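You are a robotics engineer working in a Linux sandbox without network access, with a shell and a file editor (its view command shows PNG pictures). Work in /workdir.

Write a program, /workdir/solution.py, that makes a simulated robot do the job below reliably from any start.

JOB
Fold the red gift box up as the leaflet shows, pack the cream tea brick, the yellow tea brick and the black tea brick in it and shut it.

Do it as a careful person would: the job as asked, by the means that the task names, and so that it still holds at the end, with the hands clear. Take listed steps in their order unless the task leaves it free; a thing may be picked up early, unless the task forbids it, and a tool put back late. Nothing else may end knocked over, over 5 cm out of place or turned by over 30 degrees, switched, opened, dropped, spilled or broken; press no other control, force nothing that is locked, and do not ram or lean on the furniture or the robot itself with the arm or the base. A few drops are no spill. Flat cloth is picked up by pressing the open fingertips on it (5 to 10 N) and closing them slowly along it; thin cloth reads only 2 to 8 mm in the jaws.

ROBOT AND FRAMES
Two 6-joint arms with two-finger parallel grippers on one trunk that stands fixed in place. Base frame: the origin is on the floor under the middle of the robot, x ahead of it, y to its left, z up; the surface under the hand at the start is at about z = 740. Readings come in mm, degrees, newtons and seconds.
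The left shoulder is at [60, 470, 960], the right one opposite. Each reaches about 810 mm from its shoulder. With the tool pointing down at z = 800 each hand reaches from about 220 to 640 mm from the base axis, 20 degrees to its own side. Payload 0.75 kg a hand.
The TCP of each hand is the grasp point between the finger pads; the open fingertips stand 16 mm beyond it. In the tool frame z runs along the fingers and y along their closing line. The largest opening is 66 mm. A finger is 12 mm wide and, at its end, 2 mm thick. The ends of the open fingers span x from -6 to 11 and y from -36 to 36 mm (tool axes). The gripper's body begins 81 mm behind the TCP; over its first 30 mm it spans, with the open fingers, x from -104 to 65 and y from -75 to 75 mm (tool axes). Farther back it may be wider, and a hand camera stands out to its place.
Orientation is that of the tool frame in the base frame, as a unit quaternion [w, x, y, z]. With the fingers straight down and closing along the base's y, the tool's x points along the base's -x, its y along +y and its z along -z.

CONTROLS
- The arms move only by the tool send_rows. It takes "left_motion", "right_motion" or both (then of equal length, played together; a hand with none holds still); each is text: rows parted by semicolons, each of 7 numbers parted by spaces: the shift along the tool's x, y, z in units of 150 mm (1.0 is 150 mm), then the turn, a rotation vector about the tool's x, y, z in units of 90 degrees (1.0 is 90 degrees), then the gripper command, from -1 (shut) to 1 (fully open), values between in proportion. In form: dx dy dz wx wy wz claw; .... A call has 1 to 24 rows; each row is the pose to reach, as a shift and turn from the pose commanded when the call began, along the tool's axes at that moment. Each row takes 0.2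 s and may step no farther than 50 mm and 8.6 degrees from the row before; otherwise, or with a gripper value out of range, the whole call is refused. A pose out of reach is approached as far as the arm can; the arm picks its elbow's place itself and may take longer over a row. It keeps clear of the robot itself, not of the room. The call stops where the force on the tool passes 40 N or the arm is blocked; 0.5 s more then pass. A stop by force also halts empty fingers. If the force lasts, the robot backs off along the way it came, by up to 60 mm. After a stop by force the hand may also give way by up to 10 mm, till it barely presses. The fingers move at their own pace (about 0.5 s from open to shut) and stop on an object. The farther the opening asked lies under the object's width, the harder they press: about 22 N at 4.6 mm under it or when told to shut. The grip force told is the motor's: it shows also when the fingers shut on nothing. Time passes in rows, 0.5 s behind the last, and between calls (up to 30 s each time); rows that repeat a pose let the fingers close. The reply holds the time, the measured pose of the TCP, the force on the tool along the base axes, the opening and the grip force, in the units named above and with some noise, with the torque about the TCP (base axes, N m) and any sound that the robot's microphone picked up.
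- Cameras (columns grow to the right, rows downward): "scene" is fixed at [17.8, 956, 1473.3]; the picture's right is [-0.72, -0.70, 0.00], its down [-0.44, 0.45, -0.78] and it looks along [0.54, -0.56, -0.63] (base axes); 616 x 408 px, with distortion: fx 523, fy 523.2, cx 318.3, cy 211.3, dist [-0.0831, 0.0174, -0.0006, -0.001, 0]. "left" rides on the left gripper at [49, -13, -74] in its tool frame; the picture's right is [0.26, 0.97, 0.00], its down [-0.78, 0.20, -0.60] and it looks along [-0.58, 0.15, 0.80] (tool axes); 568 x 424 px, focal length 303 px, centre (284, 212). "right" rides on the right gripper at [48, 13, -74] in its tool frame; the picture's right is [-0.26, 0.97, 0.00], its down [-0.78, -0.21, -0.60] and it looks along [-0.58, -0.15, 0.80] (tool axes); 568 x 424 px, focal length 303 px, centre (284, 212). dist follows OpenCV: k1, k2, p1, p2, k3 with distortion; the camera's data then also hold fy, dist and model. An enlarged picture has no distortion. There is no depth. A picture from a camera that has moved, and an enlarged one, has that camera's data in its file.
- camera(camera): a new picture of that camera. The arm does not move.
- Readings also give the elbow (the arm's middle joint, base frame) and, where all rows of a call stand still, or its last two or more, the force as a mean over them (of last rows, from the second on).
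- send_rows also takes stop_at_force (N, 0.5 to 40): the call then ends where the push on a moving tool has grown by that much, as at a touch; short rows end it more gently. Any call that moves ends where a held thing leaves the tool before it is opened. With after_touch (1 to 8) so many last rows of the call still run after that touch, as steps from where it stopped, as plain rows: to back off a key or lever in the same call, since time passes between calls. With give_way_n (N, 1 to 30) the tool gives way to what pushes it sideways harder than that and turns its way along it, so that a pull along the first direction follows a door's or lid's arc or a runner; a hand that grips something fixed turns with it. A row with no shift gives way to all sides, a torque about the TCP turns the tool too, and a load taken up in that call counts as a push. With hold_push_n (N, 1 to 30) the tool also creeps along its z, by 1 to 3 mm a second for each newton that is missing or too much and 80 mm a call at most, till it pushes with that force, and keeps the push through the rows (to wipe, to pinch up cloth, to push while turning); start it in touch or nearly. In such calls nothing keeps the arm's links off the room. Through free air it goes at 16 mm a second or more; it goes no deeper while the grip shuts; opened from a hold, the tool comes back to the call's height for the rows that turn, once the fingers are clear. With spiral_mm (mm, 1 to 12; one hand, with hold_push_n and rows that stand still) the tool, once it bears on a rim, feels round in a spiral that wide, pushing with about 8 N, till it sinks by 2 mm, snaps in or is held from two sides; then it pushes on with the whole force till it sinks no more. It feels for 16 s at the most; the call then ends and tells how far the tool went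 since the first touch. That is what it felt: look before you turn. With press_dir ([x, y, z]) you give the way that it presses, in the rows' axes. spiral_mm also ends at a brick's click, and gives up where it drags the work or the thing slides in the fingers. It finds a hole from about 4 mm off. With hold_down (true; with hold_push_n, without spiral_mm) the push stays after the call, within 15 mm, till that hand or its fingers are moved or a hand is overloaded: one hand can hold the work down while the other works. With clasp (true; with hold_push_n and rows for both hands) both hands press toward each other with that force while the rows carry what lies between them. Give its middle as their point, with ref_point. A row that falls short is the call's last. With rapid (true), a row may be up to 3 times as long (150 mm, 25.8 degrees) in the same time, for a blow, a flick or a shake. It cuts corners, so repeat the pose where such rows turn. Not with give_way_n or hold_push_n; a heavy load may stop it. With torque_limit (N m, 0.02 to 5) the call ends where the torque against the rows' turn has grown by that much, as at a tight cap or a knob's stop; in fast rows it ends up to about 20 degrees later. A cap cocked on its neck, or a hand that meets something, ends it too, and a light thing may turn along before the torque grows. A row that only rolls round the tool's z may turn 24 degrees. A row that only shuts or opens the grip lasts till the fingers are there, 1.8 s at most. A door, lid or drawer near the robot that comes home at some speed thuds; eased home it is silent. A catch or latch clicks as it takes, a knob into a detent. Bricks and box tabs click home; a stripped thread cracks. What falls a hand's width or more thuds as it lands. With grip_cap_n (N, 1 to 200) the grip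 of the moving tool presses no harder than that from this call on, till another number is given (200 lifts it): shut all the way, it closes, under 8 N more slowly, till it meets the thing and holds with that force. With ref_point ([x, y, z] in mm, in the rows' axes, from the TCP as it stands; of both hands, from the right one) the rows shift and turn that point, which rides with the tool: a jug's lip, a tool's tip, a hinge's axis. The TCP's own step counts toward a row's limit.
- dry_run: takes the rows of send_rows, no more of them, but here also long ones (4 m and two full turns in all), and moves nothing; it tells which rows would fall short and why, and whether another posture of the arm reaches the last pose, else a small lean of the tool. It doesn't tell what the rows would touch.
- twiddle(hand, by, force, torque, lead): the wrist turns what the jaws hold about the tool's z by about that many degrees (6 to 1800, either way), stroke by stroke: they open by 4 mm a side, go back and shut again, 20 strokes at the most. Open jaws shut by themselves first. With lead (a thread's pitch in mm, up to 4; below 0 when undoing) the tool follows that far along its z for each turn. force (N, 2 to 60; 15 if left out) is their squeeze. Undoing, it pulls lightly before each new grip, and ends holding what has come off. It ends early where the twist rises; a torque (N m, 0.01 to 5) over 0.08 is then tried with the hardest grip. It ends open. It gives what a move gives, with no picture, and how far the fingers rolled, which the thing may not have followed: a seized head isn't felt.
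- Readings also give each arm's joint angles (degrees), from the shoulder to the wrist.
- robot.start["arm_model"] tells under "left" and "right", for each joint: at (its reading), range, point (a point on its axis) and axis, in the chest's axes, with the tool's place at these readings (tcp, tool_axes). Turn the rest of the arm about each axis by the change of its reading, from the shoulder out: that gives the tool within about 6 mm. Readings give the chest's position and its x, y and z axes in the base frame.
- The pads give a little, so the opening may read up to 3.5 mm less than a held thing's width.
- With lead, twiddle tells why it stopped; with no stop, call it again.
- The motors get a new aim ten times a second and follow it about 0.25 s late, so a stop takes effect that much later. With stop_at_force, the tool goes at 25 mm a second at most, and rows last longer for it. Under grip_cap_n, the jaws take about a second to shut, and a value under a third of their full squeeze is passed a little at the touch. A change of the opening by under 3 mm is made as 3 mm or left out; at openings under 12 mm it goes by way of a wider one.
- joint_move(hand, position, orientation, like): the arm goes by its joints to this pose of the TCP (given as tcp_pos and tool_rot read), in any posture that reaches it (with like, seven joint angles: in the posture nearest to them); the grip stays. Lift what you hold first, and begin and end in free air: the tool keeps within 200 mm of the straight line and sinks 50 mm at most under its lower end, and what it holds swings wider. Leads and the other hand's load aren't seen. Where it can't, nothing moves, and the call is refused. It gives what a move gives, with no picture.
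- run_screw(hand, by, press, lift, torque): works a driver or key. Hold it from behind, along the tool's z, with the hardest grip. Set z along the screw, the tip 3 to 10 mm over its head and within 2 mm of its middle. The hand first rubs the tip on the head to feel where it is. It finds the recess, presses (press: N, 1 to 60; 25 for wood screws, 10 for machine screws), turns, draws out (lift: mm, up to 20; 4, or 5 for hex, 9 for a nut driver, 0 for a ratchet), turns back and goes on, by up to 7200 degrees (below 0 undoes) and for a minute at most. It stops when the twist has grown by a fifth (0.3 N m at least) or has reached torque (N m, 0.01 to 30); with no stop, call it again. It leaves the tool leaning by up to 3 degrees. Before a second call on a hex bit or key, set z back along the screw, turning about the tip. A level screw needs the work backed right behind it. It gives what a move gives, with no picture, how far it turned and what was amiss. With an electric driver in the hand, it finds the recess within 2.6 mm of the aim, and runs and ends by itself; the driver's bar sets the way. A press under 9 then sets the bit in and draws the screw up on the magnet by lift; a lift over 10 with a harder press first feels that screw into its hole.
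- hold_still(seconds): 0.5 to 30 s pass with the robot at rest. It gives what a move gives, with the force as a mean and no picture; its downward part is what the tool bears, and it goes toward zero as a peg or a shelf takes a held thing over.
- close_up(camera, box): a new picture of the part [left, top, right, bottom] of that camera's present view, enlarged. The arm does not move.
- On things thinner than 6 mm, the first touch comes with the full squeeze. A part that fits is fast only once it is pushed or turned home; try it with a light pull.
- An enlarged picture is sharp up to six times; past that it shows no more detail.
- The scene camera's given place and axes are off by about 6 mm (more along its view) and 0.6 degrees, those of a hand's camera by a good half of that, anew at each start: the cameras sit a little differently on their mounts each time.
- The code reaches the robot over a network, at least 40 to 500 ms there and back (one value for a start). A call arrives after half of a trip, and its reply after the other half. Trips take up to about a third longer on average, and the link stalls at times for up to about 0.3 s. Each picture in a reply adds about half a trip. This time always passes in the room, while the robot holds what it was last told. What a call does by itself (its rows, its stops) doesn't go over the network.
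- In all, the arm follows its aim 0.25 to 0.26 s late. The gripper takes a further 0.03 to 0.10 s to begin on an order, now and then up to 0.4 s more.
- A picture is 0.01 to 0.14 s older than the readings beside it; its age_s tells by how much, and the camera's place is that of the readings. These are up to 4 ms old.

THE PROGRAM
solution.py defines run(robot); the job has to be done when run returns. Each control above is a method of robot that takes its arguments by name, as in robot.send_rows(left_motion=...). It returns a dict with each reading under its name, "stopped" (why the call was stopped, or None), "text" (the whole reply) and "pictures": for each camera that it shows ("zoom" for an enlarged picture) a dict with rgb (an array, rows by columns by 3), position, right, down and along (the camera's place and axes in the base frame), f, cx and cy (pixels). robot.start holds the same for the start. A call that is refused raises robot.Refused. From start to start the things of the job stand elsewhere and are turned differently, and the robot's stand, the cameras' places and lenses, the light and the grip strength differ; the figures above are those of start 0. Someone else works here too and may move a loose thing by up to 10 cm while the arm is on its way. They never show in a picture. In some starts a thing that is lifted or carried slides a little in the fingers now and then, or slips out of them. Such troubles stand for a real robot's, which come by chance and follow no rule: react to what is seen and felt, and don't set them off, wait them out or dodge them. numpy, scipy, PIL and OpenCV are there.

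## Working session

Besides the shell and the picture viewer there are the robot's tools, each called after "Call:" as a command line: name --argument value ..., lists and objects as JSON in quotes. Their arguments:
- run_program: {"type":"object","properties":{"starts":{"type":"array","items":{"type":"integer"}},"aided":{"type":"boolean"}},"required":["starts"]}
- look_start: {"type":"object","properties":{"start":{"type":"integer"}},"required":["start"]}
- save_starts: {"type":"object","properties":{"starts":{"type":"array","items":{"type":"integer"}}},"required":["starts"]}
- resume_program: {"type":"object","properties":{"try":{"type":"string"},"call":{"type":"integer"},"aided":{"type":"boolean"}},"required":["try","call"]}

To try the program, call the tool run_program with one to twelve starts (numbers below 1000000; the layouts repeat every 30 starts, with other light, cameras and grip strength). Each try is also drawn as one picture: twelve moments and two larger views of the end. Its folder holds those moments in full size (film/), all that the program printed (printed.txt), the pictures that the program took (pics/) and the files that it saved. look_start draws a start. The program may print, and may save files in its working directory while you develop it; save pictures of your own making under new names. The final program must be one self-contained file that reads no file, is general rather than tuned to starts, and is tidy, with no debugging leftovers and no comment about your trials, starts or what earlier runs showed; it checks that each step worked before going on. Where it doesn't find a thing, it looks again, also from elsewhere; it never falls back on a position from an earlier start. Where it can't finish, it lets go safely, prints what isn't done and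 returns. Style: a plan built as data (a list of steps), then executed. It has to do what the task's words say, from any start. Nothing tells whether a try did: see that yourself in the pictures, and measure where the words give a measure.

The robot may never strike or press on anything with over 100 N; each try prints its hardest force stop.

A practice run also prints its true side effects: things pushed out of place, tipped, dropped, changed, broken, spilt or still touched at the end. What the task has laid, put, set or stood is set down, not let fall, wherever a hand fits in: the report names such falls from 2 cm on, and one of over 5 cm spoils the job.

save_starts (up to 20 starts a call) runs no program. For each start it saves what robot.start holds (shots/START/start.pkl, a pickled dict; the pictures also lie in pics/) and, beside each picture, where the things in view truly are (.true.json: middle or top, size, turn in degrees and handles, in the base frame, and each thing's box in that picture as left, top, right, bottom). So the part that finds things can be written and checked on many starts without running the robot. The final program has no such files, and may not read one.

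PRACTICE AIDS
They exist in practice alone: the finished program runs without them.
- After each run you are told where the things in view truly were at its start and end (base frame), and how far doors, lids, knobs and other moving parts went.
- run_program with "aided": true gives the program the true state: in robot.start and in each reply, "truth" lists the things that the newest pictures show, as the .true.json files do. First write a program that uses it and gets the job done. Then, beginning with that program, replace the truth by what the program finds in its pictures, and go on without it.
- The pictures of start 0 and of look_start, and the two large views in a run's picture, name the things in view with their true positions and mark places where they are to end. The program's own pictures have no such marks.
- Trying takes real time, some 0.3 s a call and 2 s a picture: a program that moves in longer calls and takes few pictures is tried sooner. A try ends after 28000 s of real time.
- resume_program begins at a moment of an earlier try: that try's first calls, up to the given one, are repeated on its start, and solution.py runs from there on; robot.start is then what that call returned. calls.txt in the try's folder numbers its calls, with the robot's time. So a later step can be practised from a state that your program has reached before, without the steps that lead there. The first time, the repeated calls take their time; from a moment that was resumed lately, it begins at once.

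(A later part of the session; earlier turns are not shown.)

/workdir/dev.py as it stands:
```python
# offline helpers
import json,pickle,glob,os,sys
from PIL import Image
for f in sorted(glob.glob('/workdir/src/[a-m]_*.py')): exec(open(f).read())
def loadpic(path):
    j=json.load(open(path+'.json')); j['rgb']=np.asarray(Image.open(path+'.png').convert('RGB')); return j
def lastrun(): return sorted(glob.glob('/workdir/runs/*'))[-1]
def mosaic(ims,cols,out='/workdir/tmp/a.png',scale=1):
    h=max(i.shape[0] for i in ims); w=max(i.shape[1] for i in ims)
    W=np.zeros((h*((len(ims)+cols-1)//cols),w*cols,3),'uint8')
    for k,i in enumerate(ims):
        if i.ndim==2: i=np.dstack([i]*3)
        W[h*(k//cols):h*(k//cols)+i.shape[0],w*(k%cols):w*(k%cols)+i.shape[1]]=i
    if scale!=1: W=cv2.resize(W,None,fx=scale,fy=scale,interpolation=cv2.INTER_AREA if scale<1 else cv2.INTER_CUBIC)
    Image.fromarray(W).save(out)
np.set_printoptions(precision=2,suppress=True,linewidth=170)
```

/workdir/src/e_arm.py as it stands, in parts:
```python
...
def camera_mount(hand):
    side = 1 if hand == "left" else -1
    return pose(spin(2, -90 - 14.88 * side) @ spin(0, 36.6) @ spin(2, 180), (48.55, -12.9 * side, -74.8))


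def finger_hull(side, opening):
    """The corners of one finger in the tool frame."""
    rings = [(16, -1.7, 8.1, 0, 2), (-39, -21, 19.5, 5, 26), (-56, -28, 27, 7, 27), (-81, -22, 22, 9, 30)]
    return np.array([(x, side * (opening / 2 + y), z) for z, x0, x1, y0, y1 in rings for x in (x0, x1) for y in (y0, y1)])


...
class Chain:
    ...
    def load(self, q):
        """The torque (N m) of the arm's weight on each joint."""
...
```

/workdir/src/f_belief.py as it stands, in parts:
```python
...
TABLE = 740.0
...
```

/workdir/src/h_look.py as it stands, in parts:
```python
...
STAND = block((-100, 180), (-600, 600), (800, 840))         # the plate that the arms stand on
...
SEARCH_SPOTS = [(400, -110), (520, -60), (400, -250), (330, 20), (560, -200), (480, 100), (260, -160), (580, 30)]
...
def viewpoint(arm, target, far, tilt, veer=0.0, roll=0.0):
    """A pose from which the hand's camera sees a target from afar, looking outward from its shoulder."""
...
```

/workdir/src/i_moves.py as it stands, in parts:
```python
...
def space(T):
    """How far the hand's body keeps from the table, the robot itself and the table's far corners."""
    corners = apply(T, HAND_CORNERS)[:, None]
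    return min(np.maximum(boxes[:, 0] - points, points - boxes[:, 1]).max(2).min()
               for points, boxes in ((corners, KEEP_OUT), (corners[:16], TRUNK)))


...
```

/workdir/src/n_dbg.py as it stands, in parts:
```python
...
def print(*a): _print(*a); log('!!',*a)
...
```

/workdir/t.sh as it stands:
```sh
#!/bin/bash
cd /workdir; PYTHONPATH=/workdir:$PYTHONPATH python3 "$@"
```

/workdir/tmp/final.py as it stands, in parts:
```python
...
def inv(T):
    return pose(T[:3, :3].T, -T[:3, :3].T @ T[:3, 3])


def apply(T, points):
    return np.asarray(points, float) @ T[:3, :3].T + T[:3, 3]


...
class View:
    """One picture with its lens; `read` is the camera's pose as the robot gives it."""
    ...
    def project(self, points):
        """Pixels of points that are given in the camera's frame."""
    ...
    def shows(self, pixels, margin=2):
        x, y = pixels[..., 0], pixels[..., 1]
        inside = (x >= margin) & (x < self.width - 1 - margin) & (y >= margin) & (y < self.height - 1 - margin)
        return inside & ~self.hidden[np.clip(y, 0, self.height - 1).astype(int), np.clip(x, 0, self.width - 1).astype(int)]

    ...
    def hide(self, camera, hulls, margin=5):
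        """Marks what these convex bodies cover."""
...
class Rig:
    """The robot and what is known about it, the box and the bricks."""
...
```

View /workdir/runs/089_start23/film.png

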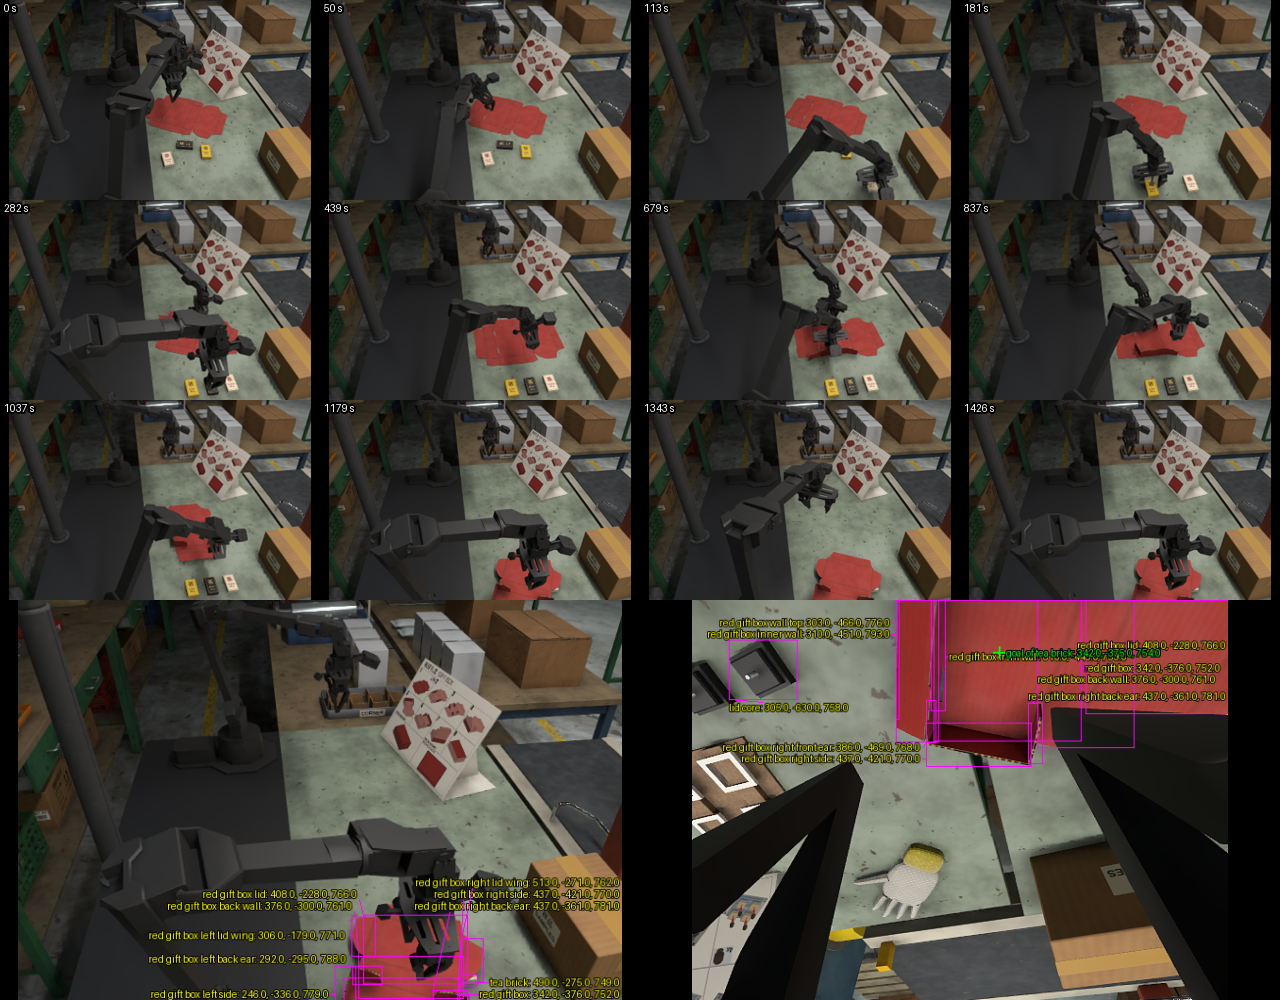

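```bash
cd /workdir && awk '{ if ($0 ~ /^[0-9]/) print substr($0,1,200)}' runs/089_start23/calls.txt | head -3; grep -n "" runs/089_start23/calls.txt | sed -n 1,5p | cut -c1-250; wc -l runs/089_start23/calls.txt; ls runs/089_start23/pics | tail -70 | tr '\n' ' '; cat src/n_dbg.py | head -130
```

```text
1 0.2 s camera
2 1.4 s joint_move
3 3.7 s send_rows
1:1 0.2 s camera
2:2 1.4 s joint_move
3:3 3.7 s send_rows
4:4 4.5 s joint_move
5:5 7.8 s send_rows
754 runs/089_start23/calls.txt
715_scene.json 715_scene.png 717_left.json 717_left.png 720_left.json 720_left.png 723_right.json 723_right.png 726_left.json 726_left.png 732_left.json 732_left.png 734_left.json 734_left.png 737_right.json 737_right.png 739_right.json 739_right.png 740_scene.json 740_scene.png 743_scene.json 743_scene.png 745_left.json 745_left.png 748_left.json 748_left.png 751_right.json 751_right.png 754_left.json 754_left.png 760_left.json 760_left.png 762_left.json 762_left.png 765_right.json 765_right.png 767_right.json 767_right.png 768_scene.json 768_scene.png 771_scene.json 771_scene.png 773_left.json 773_left.png 776_left.json 776_left.png 779_right.json 779_right.png 782_left.json 782_left.png 788_left.json 788_left.png 790_left.json 790_left.png 793_right.json 793_right.png 795_right.json 795_right.png 796_scene.json 796_scene.png 799_scene.json 799_scene.png 801_left.json 801_left.png 804_left.json 804_left.png 807_right.json 807_right.png 810_left.json 810_left.png import pickle,os,sys,time,traceback
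from PIL import Image
np.set_printoptions(precision=1,suppress=True,linewidth=200)
TN={'front':'front wall','top':'wall top','inner':'inner wall','back':'back wall','flap':'lid flap','left wing':'left lid wing','right wing':'right lid wing'}
_log=open('log.txt','a',buffering=1) if os.path.basename(os.getcwd())!='workdir' else sys.stdout
def log(*a): _log.write(' '.join(map(str,a))+'\n')
_print=print
def print(*a): _print(*a); log('!!',*a)
def short(f): return ''.join(w[0] for w in f.split()) if ' ' in f else f
class Spy:
    """counts calls, remembers the truth, traces each call"""
    def __init__(s,robot,n=0): s.r=robot; s.n=n; s.start=robot.start; s.Refused=robot.Refused; s.truth={}; s.bricks=[]; s.clock=0; s.keep(robot.start); s.rig=None; s.old={}; s.tr=open('trace.txt','a',buffering=1)
    def keep(s,r):
        for t in r.get('truth') or []:
            if t['name']!='tea brick': s.truth[t['name']]=t
        s.bricks=[t for t in r.get('truth') or [] if t['name']=='tea brick']
        if 'clock' in r: s.clock=r['clock']
    def __getattr__(s,name):
        def call(**k):
            s.n+=1
            r=getattr(s.r,name)(**k); s.keep(r); s.last=r
            extra=[l for l in r['text'].splitlines() if not l.startswith(('clock','left_','right_','chest','left joints','right joints')) and 'times; it' not in l and 'stops so far' not in l]
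            f=sys._getframe(1); st=[]
            while f and len(st)<9: st.append(f.f_code.co_name); f=f.f_back
            st=[x for x in st if x not in('play','go','work','run','attempt','carry_out','debug','<module>','take','g','<listcomp>') and not x.startswith('_')][:3]
            if extra and name not in('camera','close_up'): log('   [%d]'%s.n,'<'.join(st),extra)
            line='%d %.0fs %s'%(s.n,s.clock,'<'.join(st))
            if name in('send_rows','joint_move') and s.rig:
                B=inv(s.rig.belief.box)
                for h in HANDS:
                    if h+'_motion' in k or k.get('hand')==h:
                        a=s.rig.arms[h]; T=s.rig.belief.tool(h,a.chain.inverse(from_reading(r[h+'_tcp_pos'],r[h+'_tool_rot']))[0])
                        line+=' %s%s lag%s w%.1f F%s'%(h[0],apply(B@T,TIP).round(),((apply(a.goal,TIP)-apply(T,TIP))@B[:3,:3].T).round(),r[h+'_gripper_width'],np.r_[B[:3,:3]@r[h+'_wrist_force'],r[h+'_finger_force']].round())
            if s.truth.get('red gift box'):
                b=s.truth['red gift box']; now=dict(s.angles(),x=b['centre'][0],y=b['centre'][1],z=b['centre'][2],yaw=b['yaw'],tilt=b['tilt'])
                ch={f:a for f,a in now.items() if abs(a-s.old.get(f,0))>.9}; s.old.update(ch)
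                line+=' | '+' '.join('%s=%.0f'%(short(f),a) for f,a in ch.items())
            s.tr.write(re.sub(r'\s+',' ',line.replace('.]',']').replace('. ',' ').replace('[ ','[').replace('-0 ','0 '))+'\n')
            return r
        return call
    def angles(s):
        return {f:s.truth['red gift box '+TN.get(f,f)]['now'] for f in FOLDS if 'red gift box '+TN.get(f,f) in s.truth}
def compare(rig):
    r=rig.robot; be=rig.belief; b=r.truth.get('red gift box'); B=be.box
    if not b: return 'box %s %.0f '%(B[:2,3],yaw_of(B))+' '.join('%s=%.0f'%(short(f),a) for f,a in be.angles.items() if abs(a)>2)
    an=r.angles(); last=getattr(r,'shown',{}); r.__dict__['shown']=dict(an); last=last if isinstance(last,dict) else {}
    return 'box %s %.0f err %s %.1f '%(B[:2,3].round(),yaw_of(B),B[:3,3]+[0,0,1]-b['centre'],wrap(yaw_of(B)-b['yaw']))+' '.join('%s=%.0f(%.0f)'%(short(f),a,be.angles[f]) for f,a in an.items() if abs(a-be.angles[f])>2.5 or abs(a-last.get(f,0))>1.5)
def save(rig,k):
    pickle.dump((rig.robot.n,k,{k:v for k,v in rig.__dict__.items() if k not in('belief','arms','robot')},{k:v for k,v in rig.belief.__dict__.items() if k!='chains'},{h:{k:v for k,v in a.__dict__.items() if k not in('chain','belief')} for h,a in rig.arms.items()},{h:a.chain.__dict__ for h,a in rig.arms.items()}),open(f'ck_{rig.robot.n}.pkl','wb'))
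def load(robot,path):
    n,k,rd,bd,ad,cd=pickle.load(open(path,'rb'))
    rig=Rig.__new__(Rig); rig.__dict__.update(rd); rig.robot=robot and Spy(robot,n)
    ch={}
    for h in HANDS: ch[h]=Chain.__new__(Chain); ch[h].__dict__.update(cd[h])
    rig.belief=Belief.__new__(Belief); rig.belief.__dict__.update(bd); rig.belief.chains=ch; rig.arms={}
    if not hasattr(rig.belief,'free'):
        rig.belief.free=list(FOLDS)
        if k>17: rig.belief.lock({"top": 89, "inner": 91, "left front ear": 89.5, "right front ear": 89.5}); rig.belief.expect({"front":89.5},1)
    for h in HANDS:
        a=Arm.__new__(Arm); a.__dict__.update(ad[h]); a.chain=ch[h]; a.belief=rig.belief; rig.arms[h]=a
    return rig,k
def snap(rig,tag,at=(0,0,20),size=170):
    """scene close-up round a point of the box frame"""
    v=View('scene',SCENE[0]); P=apply(inv(v.read),apply(rig.belief.box,at)); u=v.project(P); w=size*v.f[0]/P[2]
    w=max(w,52); box=[int(max(u[0]-w,0)),int(max(u[1]-w*.66,0)),int(min(u[0]+w,v.width)),int(min(u[1]+w*.66,v.height))]
    im=np.ascontiguousarray(rig.robot.close_up(camera='scene',box=box)['pictures']['zoom']['rgb'])
    im=np.uint8(255*np.clip(im/np.percentile(im,99),0,1)**.7)
    cv2.putText(im,'%d %s'%(rig.robot.n,tag),(4,18),0,.6,(255,255,0),2); Image.fromarray(im).save('snap_%04d.jpg'%rig.robot.n)
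SCENE=[None]
def overlay(be,view,name,tag=''):
    C=inv(be.box)@be.camera(view)[0]; im=np.uint8(255*np.clip(view.rgb/np.percentile(view.rgb,99),0,1)**.7)
    im[view.hidden]=im[view.hidden]//2+np.uint8([0,0,60])
    m=match_rim(view,C,be.angles,3); tg=m.target[m.found]
    for ring in outlines(be.angles):
        X=apply(inv(C),ring)
        if X[:,2].min()>10: cv2.polylines(im,[np.int32(view.project(X)*16)],True,(0,255,255),1,cv2.LINE_AA,4)
    for t in tg: im[int(np.clip(t[1]+.5,0,view.height-1)),int(np.clip(t[0]+.5,0,view.width-1))]=(255,255,0)
    cv2.putText(im,'%s %s'%(name,tag),(4,18),0,.6,(255,255,0),2); Image.fromarray(im).save('ov_%s.jpg'%name)
_see=Belief.see_box; RIG=[None]
def see_box(be,views,reaches):
    rig=RIG[0]; n=rig.robot.n; st=be.state; tips={h:apply(inv(be.box),a.tip) for h,a in rig.arms.items()}
    who=[sys._getframe(k).f_code.co_name for k in (1,2)]; who=who[who[0]=='fit_box']
    met,tried=_see(be,views,reaches)
    rig.robot.tr.write('   %s %s %d/%d %s\n'%(who,''.join(v.name[0] for v in views),met,tried,'%s d%.3f'%(apply(inv(be.box),rig.arms[views[0].name].tip)-tips[views[0].name],discord(be,views[0])) if who=='look' else ''))
    if who!='seek_box' and len(views)==1:
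        for v in views: overlay(be,v,'%04d%s'%(n,v.name[0]),'%s %d/%d%s'%(who,met,tried,' d%.3f'%discord(be,v) if who=='look' else ''))
    if not os.path.exists('see_%04d.pkl'%n) and len(views)==1: pickle.dump((st,reaches,[(v.name,v.rgb,v.read,v.f,v.centre,v.dist,np.packbits(v.hidden)) for v in views],rig.robot.angles(),rig.robot.truth.get('red gift box'),{h:c.__dict__ for h,c in be.chains.items()}),open('see_%04d.pkl'%n,'wb'))
    return met,tried
_read=read_box
def read_box_(be,views,folds):
    rig=RIG[0]; n=rig.robot.n; t0=time.time()
    pickle.dump((be.state,(list(folds),be.surveyed),[(v.name,v.rgb,v.read,v.f,v.centre,v.dist,np.packbits(v.hidden)) for v in views],rig.robot.angles(),rig.robot.truth.get('red gift box'),{h:c.__dict__ for h,c in be.chains.items()}),open('sur_%04d.pkl'%n,'wb'))
    ok=_read(be,views,folds)
    for k,v in enumerate(views): overlay(be,v,'%04d%d%s'%(n,k,v.name[0]),'survey')
    rig.robot.tr.write('   read %s %.1fs misfits %s\n'%(ok,time.time()-t0,misfits(be,views,be.angles))); return ok
_spot=spot_bricks
def spot_bricks_(view,camera,plane,radius):
    f=_spot(view,camera,plane,radius); r=RIG[0].robot; out=[]
    for c,T in f.items():
        t=min(r.bricks,key=lambda b:np.linalg.norm(b['centre'][:2]-T[:2,3]),default=None)
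        out.append('%s %s'%(c,T[:2,3].round())+(' err %s %.0f'%(T[:2,3]-t['centre'][:2],wrap(2*(yaw_of(T)-t['yaw']))/2) if t else ''))
    r.tr.write('   spot '+'; '.join(out)+'\n'); return f
def debug(robot,ck=None,stop=99,tries=None,after=None):
    global TRIES,spot_bricks,read_box
    Belief.see_box=see_box; spot_bricks=spot_bricks_; read_box=read_box_
    if tries: TRIES=tries
    if ck:
        import glob
        def dirof(c): return '/workdir/runs/'+c[0].replace('.','_start')
        def miss(c):
            r,_=load(None,'%s/ck_%d.pkl'%(dirof(c),c[1])); s=robot.start
            if 'right_tcp_pos' in s: return sum(np.linalg.norm(a.chain.forward(a.q)[0][:3,3]-s[h+'_tcp_pos']) for h,a in r.arms.items())
            return sum(np.linalg.norm((a.chain.forward(a.q)[0]@camera_mount(h))[:3,3]-s['pictures'][h]['position']) for h,a in r.arms.items() if h in s['pictures'])
        if isinstance(ck,list): log([round(miss(c),1) for c in ck]); ck=min(ck,key=miss)
        d=dirof(ck); rig,k=load(robot,'%s/ck_%d.pkl'%(d,ck[1])); SCENE[0]=pickle.load(open(d+'/scene.pkl','rb'))
    else: rig,k=Rig(Spy(robot)),0; SCENE[0]=robot.start['pictures']['scene']
    pickle.dump(SCENE[0],open('scene.pkl','wb')); RIG[0]=rig.robot.rig=rig; t0=time.time()
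    try:
        for k in range(k,min(stop,len(PLAN))):
            rig.robot.tr.write('== %d %s\n'%(k,PLAN[k].what))
            ok=carry_out(rig,PLAN[k]); save(rig,k+1)
            log('%d %s%s [%d %.0fs/%.0fs] %s'%(k,PLAN[k].what,'' if ok else ' FAILED',rig.robot.n,rig.robot.clock,time.time()-t0,compare(rig)))
            if not ok: break
        if after: after(rig)
    except Exception: log(traceback.format_exc()[-900:])
def tips(rig,hand,tag=''):
    a=rig.arms[hand]; T=inv(rig.belief.box)@a.tool
    log('      %s w%.1f'%(tag,a.width),*sorted((apply(T,TIP+k*a.width/2*V) for k in(1,-1)),key=lambda p:abs(p[0])))
```

```bash
cd /workdir && awk '$2>1040 && $2<1200' runs/089_start23/calls.txt | awk '{printf "%s:%s:%s  ", $1,$2,substr($4,1,4)}'; echo; ls runs/089_start23/pics | grep png | awk -F_ '$1>540 && $1<700' | tr '\n' ' '; cat tmp/m1.py
```

```text
554:1040.1:send  555:1041.2:send  556:1042.0:send  557:1043.3:send  558:1047.1:send  559:1048.8:send  560:1048.9:came  561:1050.3:send  562:1055.0:send  563:1059.2:send  564:1060.9:send  565:1061.9:send  566:1063.2:send  567:1066.0:send  568:1069.3:send  569:1069.4:came  570:1073.9:send  571:1074.1:came  572:1076.8:send  573:1079.3:send  574:1079.4:came  575:1081.1:send  576:1081.2:came  577:1085.9:send  578:1087.8:send  579:1087.9:came  580:1089.3:send  581:1092.5:send  582:1094.1:send  583:1094.2:came  584:1095.4:send  585:1096.4:send  586:1097.3:send  587:1099.1:send  588:1102.6:send  589:1104.5:send  590:1105.7:send  591:1107.2:send  592:1109.0:send  593:1111.4:send  594:1112.6:send  595:1113.5:send  596:1114.9:send  597:1116.2:send  598:1117.0:send  599:1117.9:send  600:1120.6:send  601:1121.7:send  602:1122.5:send  603:1123.5:send  604:1124.4:send  605:1125.4:send  606:1126.5:send  607:1128.6:send  608:1131.0:send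  609:1133.7:send  610:1136.3:send  611:1139.4:send  612:1140.4:send  613:1142.0:send  614:1143.1:send  615:1147.5:send  616:1151.6:send  617:1151.7:came  618:1156.3:send  619:1156.4:came  620:1158.9:send  621:1162.0:send  622:1162.1:came  623:1164.4:send  624:1164.6:came  625:1174.9:came  626:1176.4:send  627:1179.3:send  628:1179.4:came  629:1181.6:send  630:1181.7:came  631:1183.9:send  632:1186.5:send  633:1186.6:came  634:1189.6:send  635:1193.0:send  636:1193.1:came  637:1196.7:send  638:1198.0:send  639:1198.1:came  640:1199.6:send  
549_left.png 551_left.png 555_right.png 557_right.png 562_left.png 572_left.png 574_left.png 577_right.png 580_right.png 583_left.png 588_right.png 599_left.png 601_left.png 604_right.png 606_right.png 610_right.png 617_left.png 626_left.png 628_left.png 631_right.png 633_right.png 636_left.png 641_right.png 676_left.png 678_left.png 681_right.png 683_right.png 684_scene.png 687_scene.png 689_left.png 692_left.png 695_right.png 698_left.png from dev import *
d=sorted(glob.glob('/workdir/runs/'+sys.argv[1].replace('.','_start')+'*'))[0]
ims=[]
for n in sys.argv[2:]:
    for f in sorted(glob.glob(d+'/pics/%s_*.png'%n)):
        im=np.asarray(Image.open(f).convert('RGB')).copy(); cv2.putText(im,os.path.basename(f),(4,18),0,.6,(255,255,0),2); ims.append(im)
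mosaic(ims,min(len(ims),2 if len(ims)<5 else 3),scale=1 if len(ims)<5 else .8)
```

```bash
cd /workdir && ./t.sh tmp/m1.py 089.23 626 628 631 633 636 641 676 678 681 && echo ok
```

```text
ok
```

View /workdir/tmp/a.png

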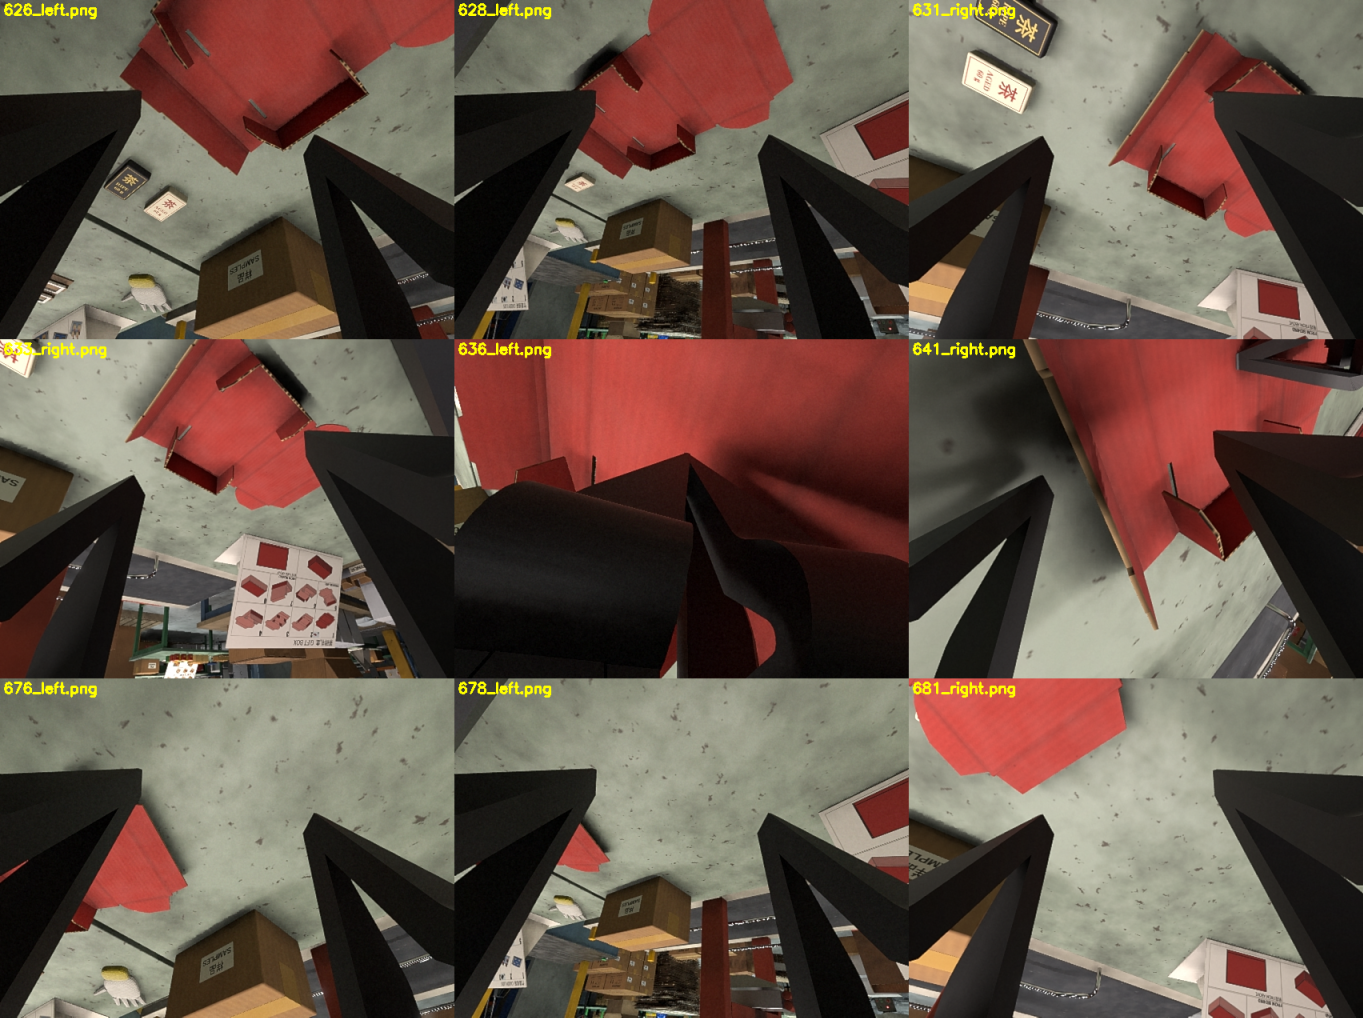

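```bash
cd /workdir && ls runs/089_start24/pics | grep png | head -50 | tr '\n' ' '; cat src/e_arm.py | sed -n 1,94p; grep -n "def spot_bricks" -A45 src/d_fit.py
```

```text
000_left.png 000_right.png 000_scene.png 001_scene.png 007_scene.png 012_left.png 014_left.png 017_left.png 019_left.png 022_left.png 026_right.png 029_right.png 032_right.png 034_right.png 037_right.png 042_right.png 046_right.png 050_right.png 054_right.png 057_right.png 061_right.png 065_right.png 069_right.png 073_right.png 077_right.png 080_right.png 084_right.png 088_right.png 091_right.png 095_right.png 099_right.png 102_right.png 106_right.png 109_right.png 113_right.png 116_right.png 120_right.png 123_right.png 130_right.png 133_right.png 137_right.png 140_right.png 144_right.png 147_right.png 151_right.png 154_right.png 158_right.png 161_right.png 164_right.png 168_right.png 

# ---------------------------------------------------------------- the arms

HANDS = ("left", "right")
OTHER = {"left": "right", "right": "left"}
SIGN = {"left": -1, "right": 1}                 # along the box's U
FULL_OPENING = 66.0
JOINTS = [0, 1, 3, 4, 5, 6]
UPPER_ARM, FOREARM, HAND = np.array([59.55, 0, 300.0]), 300.0, 199.7
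TOOL_AT_ZERO = np.array([[0.0, 0, 1], [0, 1, 0], [-1, 0, 0]])
TIP = np.array([3.2, 0.0, 16.0])                # the middle between the fingertips, in the tool frame


def from_reading(position, quaternion):
    w, x, y, z = quaternion
    return pose(Rotation.from_quat([x, y, z, w]).as_matrix(), position)


def camera_mount(hand):
    side = 1 if hand == "left" else -1
    return pose(spin(2, -90 - 14.88 * side) @ spin(0, 36.6) @ spin(2, 180), (48.55, -12.9 * side, -74.8))


def finger_hull(side, opening):
    """The corners of one finger in the tool frame."""
    rings = [(16, -1.7, 8.1, 0, 2), (-39, -21, 19.5, 5, 26), (-56, -28, 27, 7, 27), (-81, -22, 22, 9, 30)]
    return np.array([(x, side * (opening / 2 + y), z) for z, x0, x1, y0, y1 in rings for x in (x0, x1) for y in (y0, y1)])


def block(xs, ys, zs):
    return np.array([(x, y, z) for x in xs for y in ys for z in zs], float)


HAND_BLOCKS = [block((-36, 36), (-75, 75), (-112, -81)), block((34, 65), (-28, 28), (-92, -62)),
               block((-135, -75), (-25, 25), (-150, -92)), block((-80, 30), (-32, 32), (-215, -110))]


class Chain:
    """The six joints of one arm."""

    def __init__(self, hand, start):
        model = start["arm_model"][hand]
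        self.mirror = -1 if hand == "left" else 1
        self.shoulder = np.add(start["chest position"], model["point"][1])
        self.range = np.array(model["range"])[JOINTS]

    def forward(self, q):
        """The tool's pose, and a point on each joint's axis with its direction."""
        m = self.mirror
        R1 = spin(2, m * q[0])
        R3 = R1 @ spin(1, q[1] + q[2] - 90)
        R4 = R3 @ spin(0, m * q[3])
        R5 = R4 @ spin(1, q[4])
        elbow = self.shoulder + R1 @ spin(1, q[1]) @ UPPER_ARM
        wrist = elbow + FOREARM * R3[:, 0]
        return (pose(R5 @ spin(0, m * q[5]) @ TOOL_AT_ZERO, wrist + HAND * R5[:, 0]),
                np.array([self.shoulder, self.shoulder, elbow, wrist, wrist, wrist]),
                np.array([m * UP, R1[:, 1], R1[:, 1], m * R3[:, 0], R4[:, 1], m * R5[:, 0]]))

    def inverse(self, T):
        """The joint angles for a pose, elbow up and wrist bent down, and their least distance from a limit."""
        m, upper = self.mirror, np.linalg.norm(UPPER_ARM)
        wrist = T[:3, 3] - HAND * T[:3, 2] - self.shoulder
        far = np.linalg.norm(wrist)
        excess = max(far - upper - FOREARM, 0)
        bend = np.arccos(np.clip((far ** 2 - upper ** 2 - FOREARM ** 2) / (2 * upper * FOREARM), -1, 1))
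        lean = np.arctan2(np.hypot(*wrist[:2]), wrist[2]) - np.arctan2(FOREARM * np.sin(bend), upper + FOREARM * np.cos(bend))
        crank = np.arctan2(UPPER_ARM[0], UPPER_ARM[2])
        q = np.degrees([m * np.arctan2(wrist[1], wrist[0]), lean - crank, bend + crank, 0, 0, 0])
        W = (spin(2, m * q[0]) @ spin(1, q[1] + q[2] - 90)).T @ T[:3, :3] @ TOOL_AT_ZERO.T
        q[3:] = np.degrees([m * np.arctan2(W[1, 0], -W[2, 0]), np.arccos(np.clip(W[0, 0], -1, 1)),
                            m * np.arctan2(W[0, 1], W[0, 2])])
        room = min((q - self.range[:, 0]).min(), (self.range[:, 1] - q).min(), np.degrees(bend) - 10 - excess, q[4] - 8)
        return q, float(room)

    def load(self, q):
        """The torque (N m) of the arm's weight on each joint."""
        T, points, directions = self.forward(q)
        torque = np.zeros(6)
        for middle, weight, joints in (((points[1] + points[2]) / 2, 8.8, 2), ((points[2] + points[3]) / 2, 8.8, 4),
                                       ((points[3] + T[:3, 3]) / 2 - 12 * T[:3, 0], 9.8, 6)):
            lever = middle - points[:joints]
            torque[:joints] += weight * (lever[:, 0] * directions[:joints, 1] - lever[:, 1] * directions[:joints, 0]) / 1000
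        return torque

    def hulls(self, q, opening):
        """Convex parts that enclose the arm; the first two are the fingers."""
        T, points, directions = self.forward(q)
        parts = [apply(T, part) for part in [finger_hull(1, opening), finger_hull(-1, opening)] + HAND_BLOCKS]
        for a, b in ((points[1], points[2]), (points[2], points[3])):
            link = pose(axes(b - a, directions[1]), a)
            parts.append(apply(link, block((-45, 45), (-50, 50), (-40, np.linalg.norm(b - a) + 30))))
        return parts
199:def spot_bricks(view, camera, plane, radius):
200-    """The pose of each colour's brick, for those that lie on a plane within a radius of its origin."""
201-    pixels, shown = view.chart(camera, plane @ shift(BRICK[2] * UP), radius + 44, 1.0)
202-    colour, shown = view.sample(view.smooth, pixels), np.float32(shown)
203-    light, hits, found = cv2.GaussianBlur(np.log(colour[..., 1] + 12), (0, 0), 0.6), [], {}
204-    steps = np.vstack([np.zeros(3), np.diag([0.5, 0.5, 1]), -np.diag([0.5, 0.5, 1])])
205-    for ink, names in ink_maps(light):
206-        for place in likely_places((ink - cv2.blur(ink, (41, 41))) * shown):
207-            for _ in range(8):
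208-                place = max(place + steps, key=partial(print_fit, ink, shown))
209-            fit = print_fit(ink, shown, place)
210-            if fit > PRINT_FIT:
211-                hits.append((fit, names[is_yellow(colour, shown, place)], *(place - [radius + 44, radius + 44, 0])))
212-    for _, name, *place in sorted(hits, reverse=True):
213-        T = plane @ flat(*place)
214-        if all(np.linalg.norm((T - better)[:2, 3]) > 40 for better in found.values()):
215-            found.setdefault(name, T)
216-    return found
```

View /workdir/runs/089_start24/film/00_0s.png

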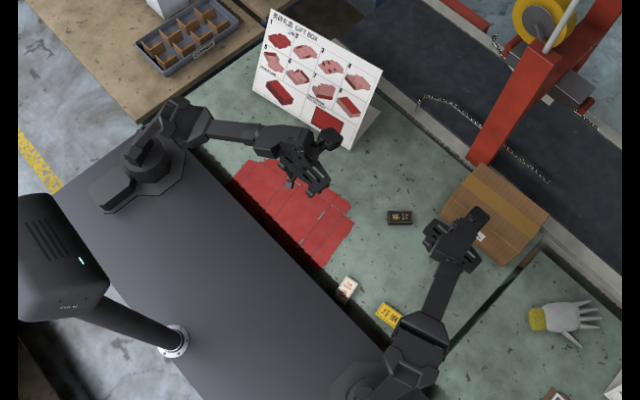

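```bash
cd /workdir && ./t.sh tmp/m1.py 089.24 042 046 050 054 057 061 065 069 073 && echo ok; cat tmp/blk.py | head -30; ls shots | tr '\n' ' '
```

```text
ok
from dev import *
exec(open('/workdir/src/n_dbg.py').read())
d='/workdir/runs/083_start10'
rig,_=load(None,d+'/ck_27.pkl')
true=np.array([562,37.]); ims=[]
for n in range(28,70,2):
    fs=glob.glob(d+'/pics/%03d_right.png'%n)
    if not fs: continue
    v=View('right',loadpic(fs[0][:-4])); C=rig.belief.camera(v)[0]
    plane=shift(np.r_[true,rig.belief.table]); radius=30
    pixels, shown = v.chart(C, plane @ shift(BRICK[2] * UP), radius + 44, 1.0)
    colour, shown = v.sample(v.smooth, pixels), np.float32(shown)
    light = cv2.GaussianBlur(np.log(colour[..., 1] + 12), (0, 0), 0.6)
    disc=cv2.getStructuringElement(cv2.MORPH_ELLIPSE, (9, 9))
    steps = np.vstack([np.zeros(3), np.diag([0.5, 0.5, 1]), -np.diag([0.5, 0.5, 1])])
    ink = cv2.GaussianBlur(np.sqrt(cv2.morphologyEx(light, cv2.MORPH_TOPHAT, disc) + 0.02), (0, 0), 0.9)
    best=(0,None)
    for place in likely_places((ink - cv2.blur(ink, (41, 41))) * shown):
        for _ in range(8): place = max(place + steps, key=partial(print_fit, ink, shown))
        f=print_fit(ink,shown,place)
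        if f>best[0]: best=(f,place)
    mid=C[:3,3]+C[:3,2]*(rig.belief.table-C[2,3])/C[2,2]
    print(n,'dist',np.linalg.norm(C[:3,3]-plane[:3,3]).round(),'mid',mid[:2].round(),'shown',shown.mean().round(2),best)
    if shown.mean()>.3: ims+= [np.uint8(colour),np.uint8(np.clip(ink*255,0,255))]
mosaic(ims,6,scale=1.5)
0 1 10 11 12 13 14 15 16 17 18 19 2 3 4 5 6 7 8 9 
```

View /workdir/tmp/a.png

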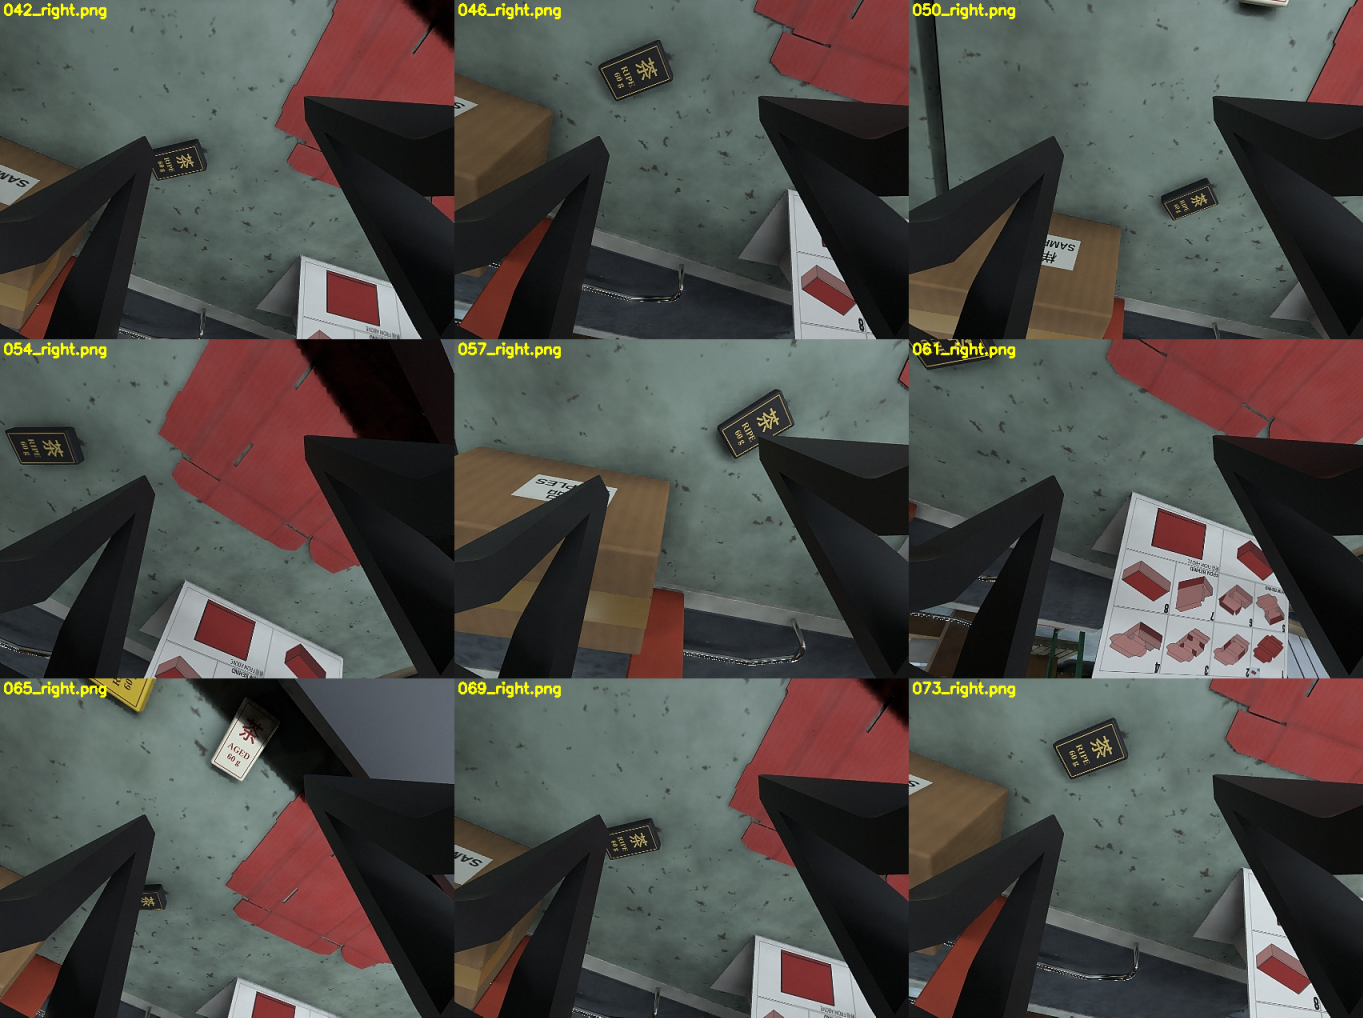

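```bash
cd /workdir && cat src/c_view.py | sed -n 1,64p; cat dev.py | head -40; cat t.sh
```

```text
# ---------------------------------------------------------------- pictures

RED = 0.3                                       # the least redness of the box's faces


class View:
    """One picture with its lens; `read` is the camera's pose as the robot gives it."""

    def __init__(self, name, picture):
        self.name = name
        self.rgb = np.asarray(picture["rgb"])[..., :3]
        given = np.column_stack([picture["right"], picture["down"], picture["along"]])
        left, _, right = np.linalg.svd(given)
        self.read = pose(left @ right, picture["position"])
        self.f = np.array([picture["f"], picture.get("fy", picture["f"])], float)
        self.centre = np.array([picture["cx"], picture["cy"]], float) - 0.5
        self.dist = picture.get("dist")
        self.height, self.width = self.rgb.shape[:2]
        self.hidden = np.zeros((self.height, self.width), bool)
        self.smooth = cv2.GaussianBlur(self.rgb.astype(np.float32), (0, 0), 0.8)
        self.redness = (self.smooth[..., 0] - self.smooth[..., 1:].max(2)) / (self.smooth[..., 0] + 8)

    def project(self, points):
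        """Pixels of points that are given in the camera's frame."""
        xy = points[..., :2] / np.maximum(points[..., 2:], 1.0)
        if self.dist is not None:
            k1, k2, p1, p2, k3 = self.dist
            x, y = xy[..., 0], xy[..., 1]
            r2 = np.minimum(x * x + y * y, 1.5)
            gain = 1 + r2 * (k1 + r2 * (k2 + r2 * k3))
            xy = np.stack([x * gain + 2 * p1 * x * y + p2 * (r2 + 2 * x * x),
                           y * gain + p1 * (r2 + 2 * y * y) + 2 * p2 * x * y], -1)
        return xy * self.f + self.centre

    def shows(self, pixels, margin=2):
        x, y = pixels[..., 0], pixels[..., 1]
        inside = (x >= margin) & (x < self.width - 1 - margin) & (y >= margin) & (y < self.height - 1 - margin)
        return inside & ~self.hidden[np.clip(y, 0, self.height - 1).astype(int), np.clip(x, 0, self.width - 1).astype(int)]

    @staticmethod
    def sample(image, pixels):
        return cv2.remap(image, np.float32(pixels), None, cv2.INTER_LINEAR, borderMode=cv2.BORDER_REPLICATE)

    def chart(self, camera, plane, radius, cell):
        """The pixels of a square grid round the origin of a plane, and which of them are in sight."""
        steps = np.arange(-radius, radius + cell / 2, cell)
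        grid = np.stack(np.meshgrid(steps, steps, [0.0]), -1)[:, :, 0]
        seen = apply(inv(camera) @ plane, grid)
        pixels = self.project(seen)
        return pixels, self.shows(pixels) & (seen[..., 2] > 30)

    def hide(self, camera, hulls, margin=5):
        """Marks what these convex bodies cover."""
        mask = np.zeros(self.hidden.shape, np.uint8)
        for hull in hulls:
            seen = apply(inv(camera), hull)
            near, far = seen[seen[:, 2] < 8], seen[seen[:, 2] >= 8]
            cuts = [a + (b - a) * (8 - a[2]) / (b[2] - a[2]) for a in near for b in far]
            if len(far):
                pixels = np.clip(self.project(np.vstack([far] + cuts)), -20000, 20000)
                cv2.fillConvexPoly(mask, cv2.convexHull(np.int32(pixels)), 1)
        self.hidden |= cv2.dilate(mask, np.ones((2 * margin + 1,) * 2, np.uint8)) > 0
# offline helpers
import json,pickle,glob,os,sys
from PIL import Image
for f in sorted(glob.glob('/workdir/src/[a-m]_*.py')): exec(open(f).read())
def loadpic(path):
    j=json.load(open(path+'.json')); j['rgb']=np.asarray(Image.open(path+'.png').convert('RGB')); return j
def lastrun(): return sorted(glob.glob('/workdir/runs/*'))[-1]
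def mosaic(ims,cols,out='/workdir/tmp/a.png',scale=1):
    h=max(i.shape[0] for i in ims); w=max(i.shape[1] for i in ims)
    W=np.zeros((h*((len(ims)+cols-1)//cols),w*cols,3),'uint8')
    for k,i in enumerate(ims):
        if i.ndim==2: i=np.dstack([i]*3)
        W[h*(k//cols):h*(k//cols)+i.shape[0],w*(k%cols):w*(k%cols)+i.shape[1]]=i
    if scale!=1: W=cv2.resize(W,None,fx=scale,fy=scale,interpolation=cv2.INTER_AREA if scale<1 else cv2.INTER_CUBIC)
    Image.fromarray(W).save(out)
np.set_printoptions(precision=2,suppress=True,linewidth=170)
#!/bin/bash
cd /workdir; PYTHONPATH=/workdir:$PYTHONPATH python3 "$@"
```

```bash
cd /workdir && cat > tmp/cover.py <<'E'
from dev import *
start=pickle.load(open('/workdir/shots/0/start.pkl','rb'))
class R: pass
r=R(); r.start=start; rig=Rig(r); arm=rig.arms['right']; be=rig.belief
xs=np.arange(200,701,20); ys=np.arange(-500,261,20)
G=np.array([(x,y,TABLE+18) for x in xs for y in ys],float)
ring=np.array([(34*np.cos(a),34*np.sin(a),0) for a in np.arange(0,6.28,.785)])
def seen(x,y,far):
    try: T=viewpoint(arm,np.array([x,y,TABLE]),far,18)
    except Trouble: return None,None
    v=View('right',start['pictures']['right']); C=T@camera_mount('right')
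    v.hide(C,[apply(T,finger_hull(s,66)) for s in(1,-1)]+[STAND])
    P=apply(inv(C),(G[:,None]+ring).reshape(-1,3)); ok=(v.shows(v.project(P))&(P[:,2]>30)).reshape(len(G),-1).all(1)
    ok&=np.abs(G[:,:2]-[x,y]).max(1)<.7*far
    return ok,space(T)
def show(spots,fars=(320,240)):
    n=np.zeros(len(G),int)
    for far in fars:
        for x,y in spots:
            ok,sp=seen(x,y,far)
            if ok is None: print('no view',x,y,far); continue
            if sp<15: print('space',x,y,far,round(sp))
            n+=ok
    print('     '+''.join('%-5d'%y for y in ys[::-1][::5]))
    for i,x in reversed(list(enumerate(xs))): print('%4d '%x+''.join(str(min(k,9)) if k else '.' for k in n.reshape(len(xs),-1)[i][::-1]))
if __name__=='__main__':
    show(SEARCH_SPOTS)
E
./t.sh tmp/cover.py
```

```text
     260  160  60   -40  -140 -240 -340 -440 
 700 122234444333332233332332221............
 680 1222344454444433244333322211...........
 660 1112344454444443224433322221...........
 640 2222255555444443443533322221......1....
 620 22222235765555568764344344321....11....
 600 222222225565555787662343543311.2111....
 580 22222222334655588766324554442222111....
 560 22222222332467899897445665554322111....
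 540 23333333443556788787554665564311111....
 520 13333333444666667566655555443211.......
 500 .11233334446655455466444335321......1..
 480 .111233447876544658656422343231....11..
 460 .111222565665444657522434443231...111..
 440 .111233345553234455543234443232112111..
 420 .111233324544443466643223333332322111..
 400 .111222243554433355543221223333322111..
 380 .1112224334434444445431111234332111....
 360 ..111343323334444334322..22432221......
 340 ....1111113334443333321121333111.......
 320 ...1111...12244332332232222211.........
 300 ...11.......13343323333222211..........
 280 .............121212322222211...........
 260 ............121....11222211............
 240 ............1........12211.............
 220 ...........1.........1211..............
 200 .......................................
```

```bash
cd /workdir && cat > tmp/cover2.py <<'E'
from tmp.cover import *
want=(G[:,0]>=220)&(G[:,0]<=640)&(G[:,1]>=-460)&(G[:,1]<=200)&~((G[:,0]>580)&(G[:,1]<-200))
c={}
for x in range(180,641,20):
    for y in range(-500,241,20):
        ok,sp=seen(x,y,320); ok2,sp2=seen(x,y,240)
        if ok is not None and ok2 is not None and min(sp,sp2)>=20: c[x,y]=ok
print(len(c))
spots=list(SEARCH_SPOTS); n=sum(seen(x,y,320)[0].astype(int) for x,y in spots)
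for k in range(8):
    b=max(c,key=lambda s:(c[s]&want&(n==0)).sum()); print(b,(c[b]&want&(n==0)).sum(),(want&(n==0)).sum()); n=n+c[b]; spots.append(b)
show(spots[:14],(320,))
E
./t.sh tmp/cover2.py
```

```text
802
(300, -380) 65 162
(240, -20) 50 97
(260, -320) 17 47
(220, 140) 13 30
(360, -480) 6 17
(240, -180) 4 11
(240, -120) 3 7
(240, 20) 2 4
     260  160  60   -40  -140 -240 -340 -440 
 700 122223333222222222221221111............
 680 1222233332222222133222211111...........
 660 1112233332222222123222211121...........
 640 1111133333222222233322211121......1....
 620 11111123443333345553333223321....11....
 600 111111114443333455552332333311.1111....
 580 111111112244333555553243333322111121111
 560 111111112223444555553233333332111121111
 540 122222223323334445553323333432111121111
 520 122222223333333443444334443443221112221
 500 .11222223333333233244333334332111112321
 480 .11112222455433343666642234445321113321
 460 .11222244446544455765453344445431122311
 440 111223334445543444556443334445542222311
 420 121223332346555344556533333445553222311
 400 122222223357554334456533232245553222311
 380 122322233346544433455543222235553221211
 360 112332333245554333344452122354553111211
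 340 111232222245555433444333223344553111212
 320 111333321235554443443333443333243222233
 300 111332222223454444344332223332222233333
 280 111222222222334343343222222322112222233
 260 111222222222232122232222222121122222222
 240 1111111122222111111.1222221111222222211
 220 .11111111111..11111..12232211221111....
 200 .......................................
```

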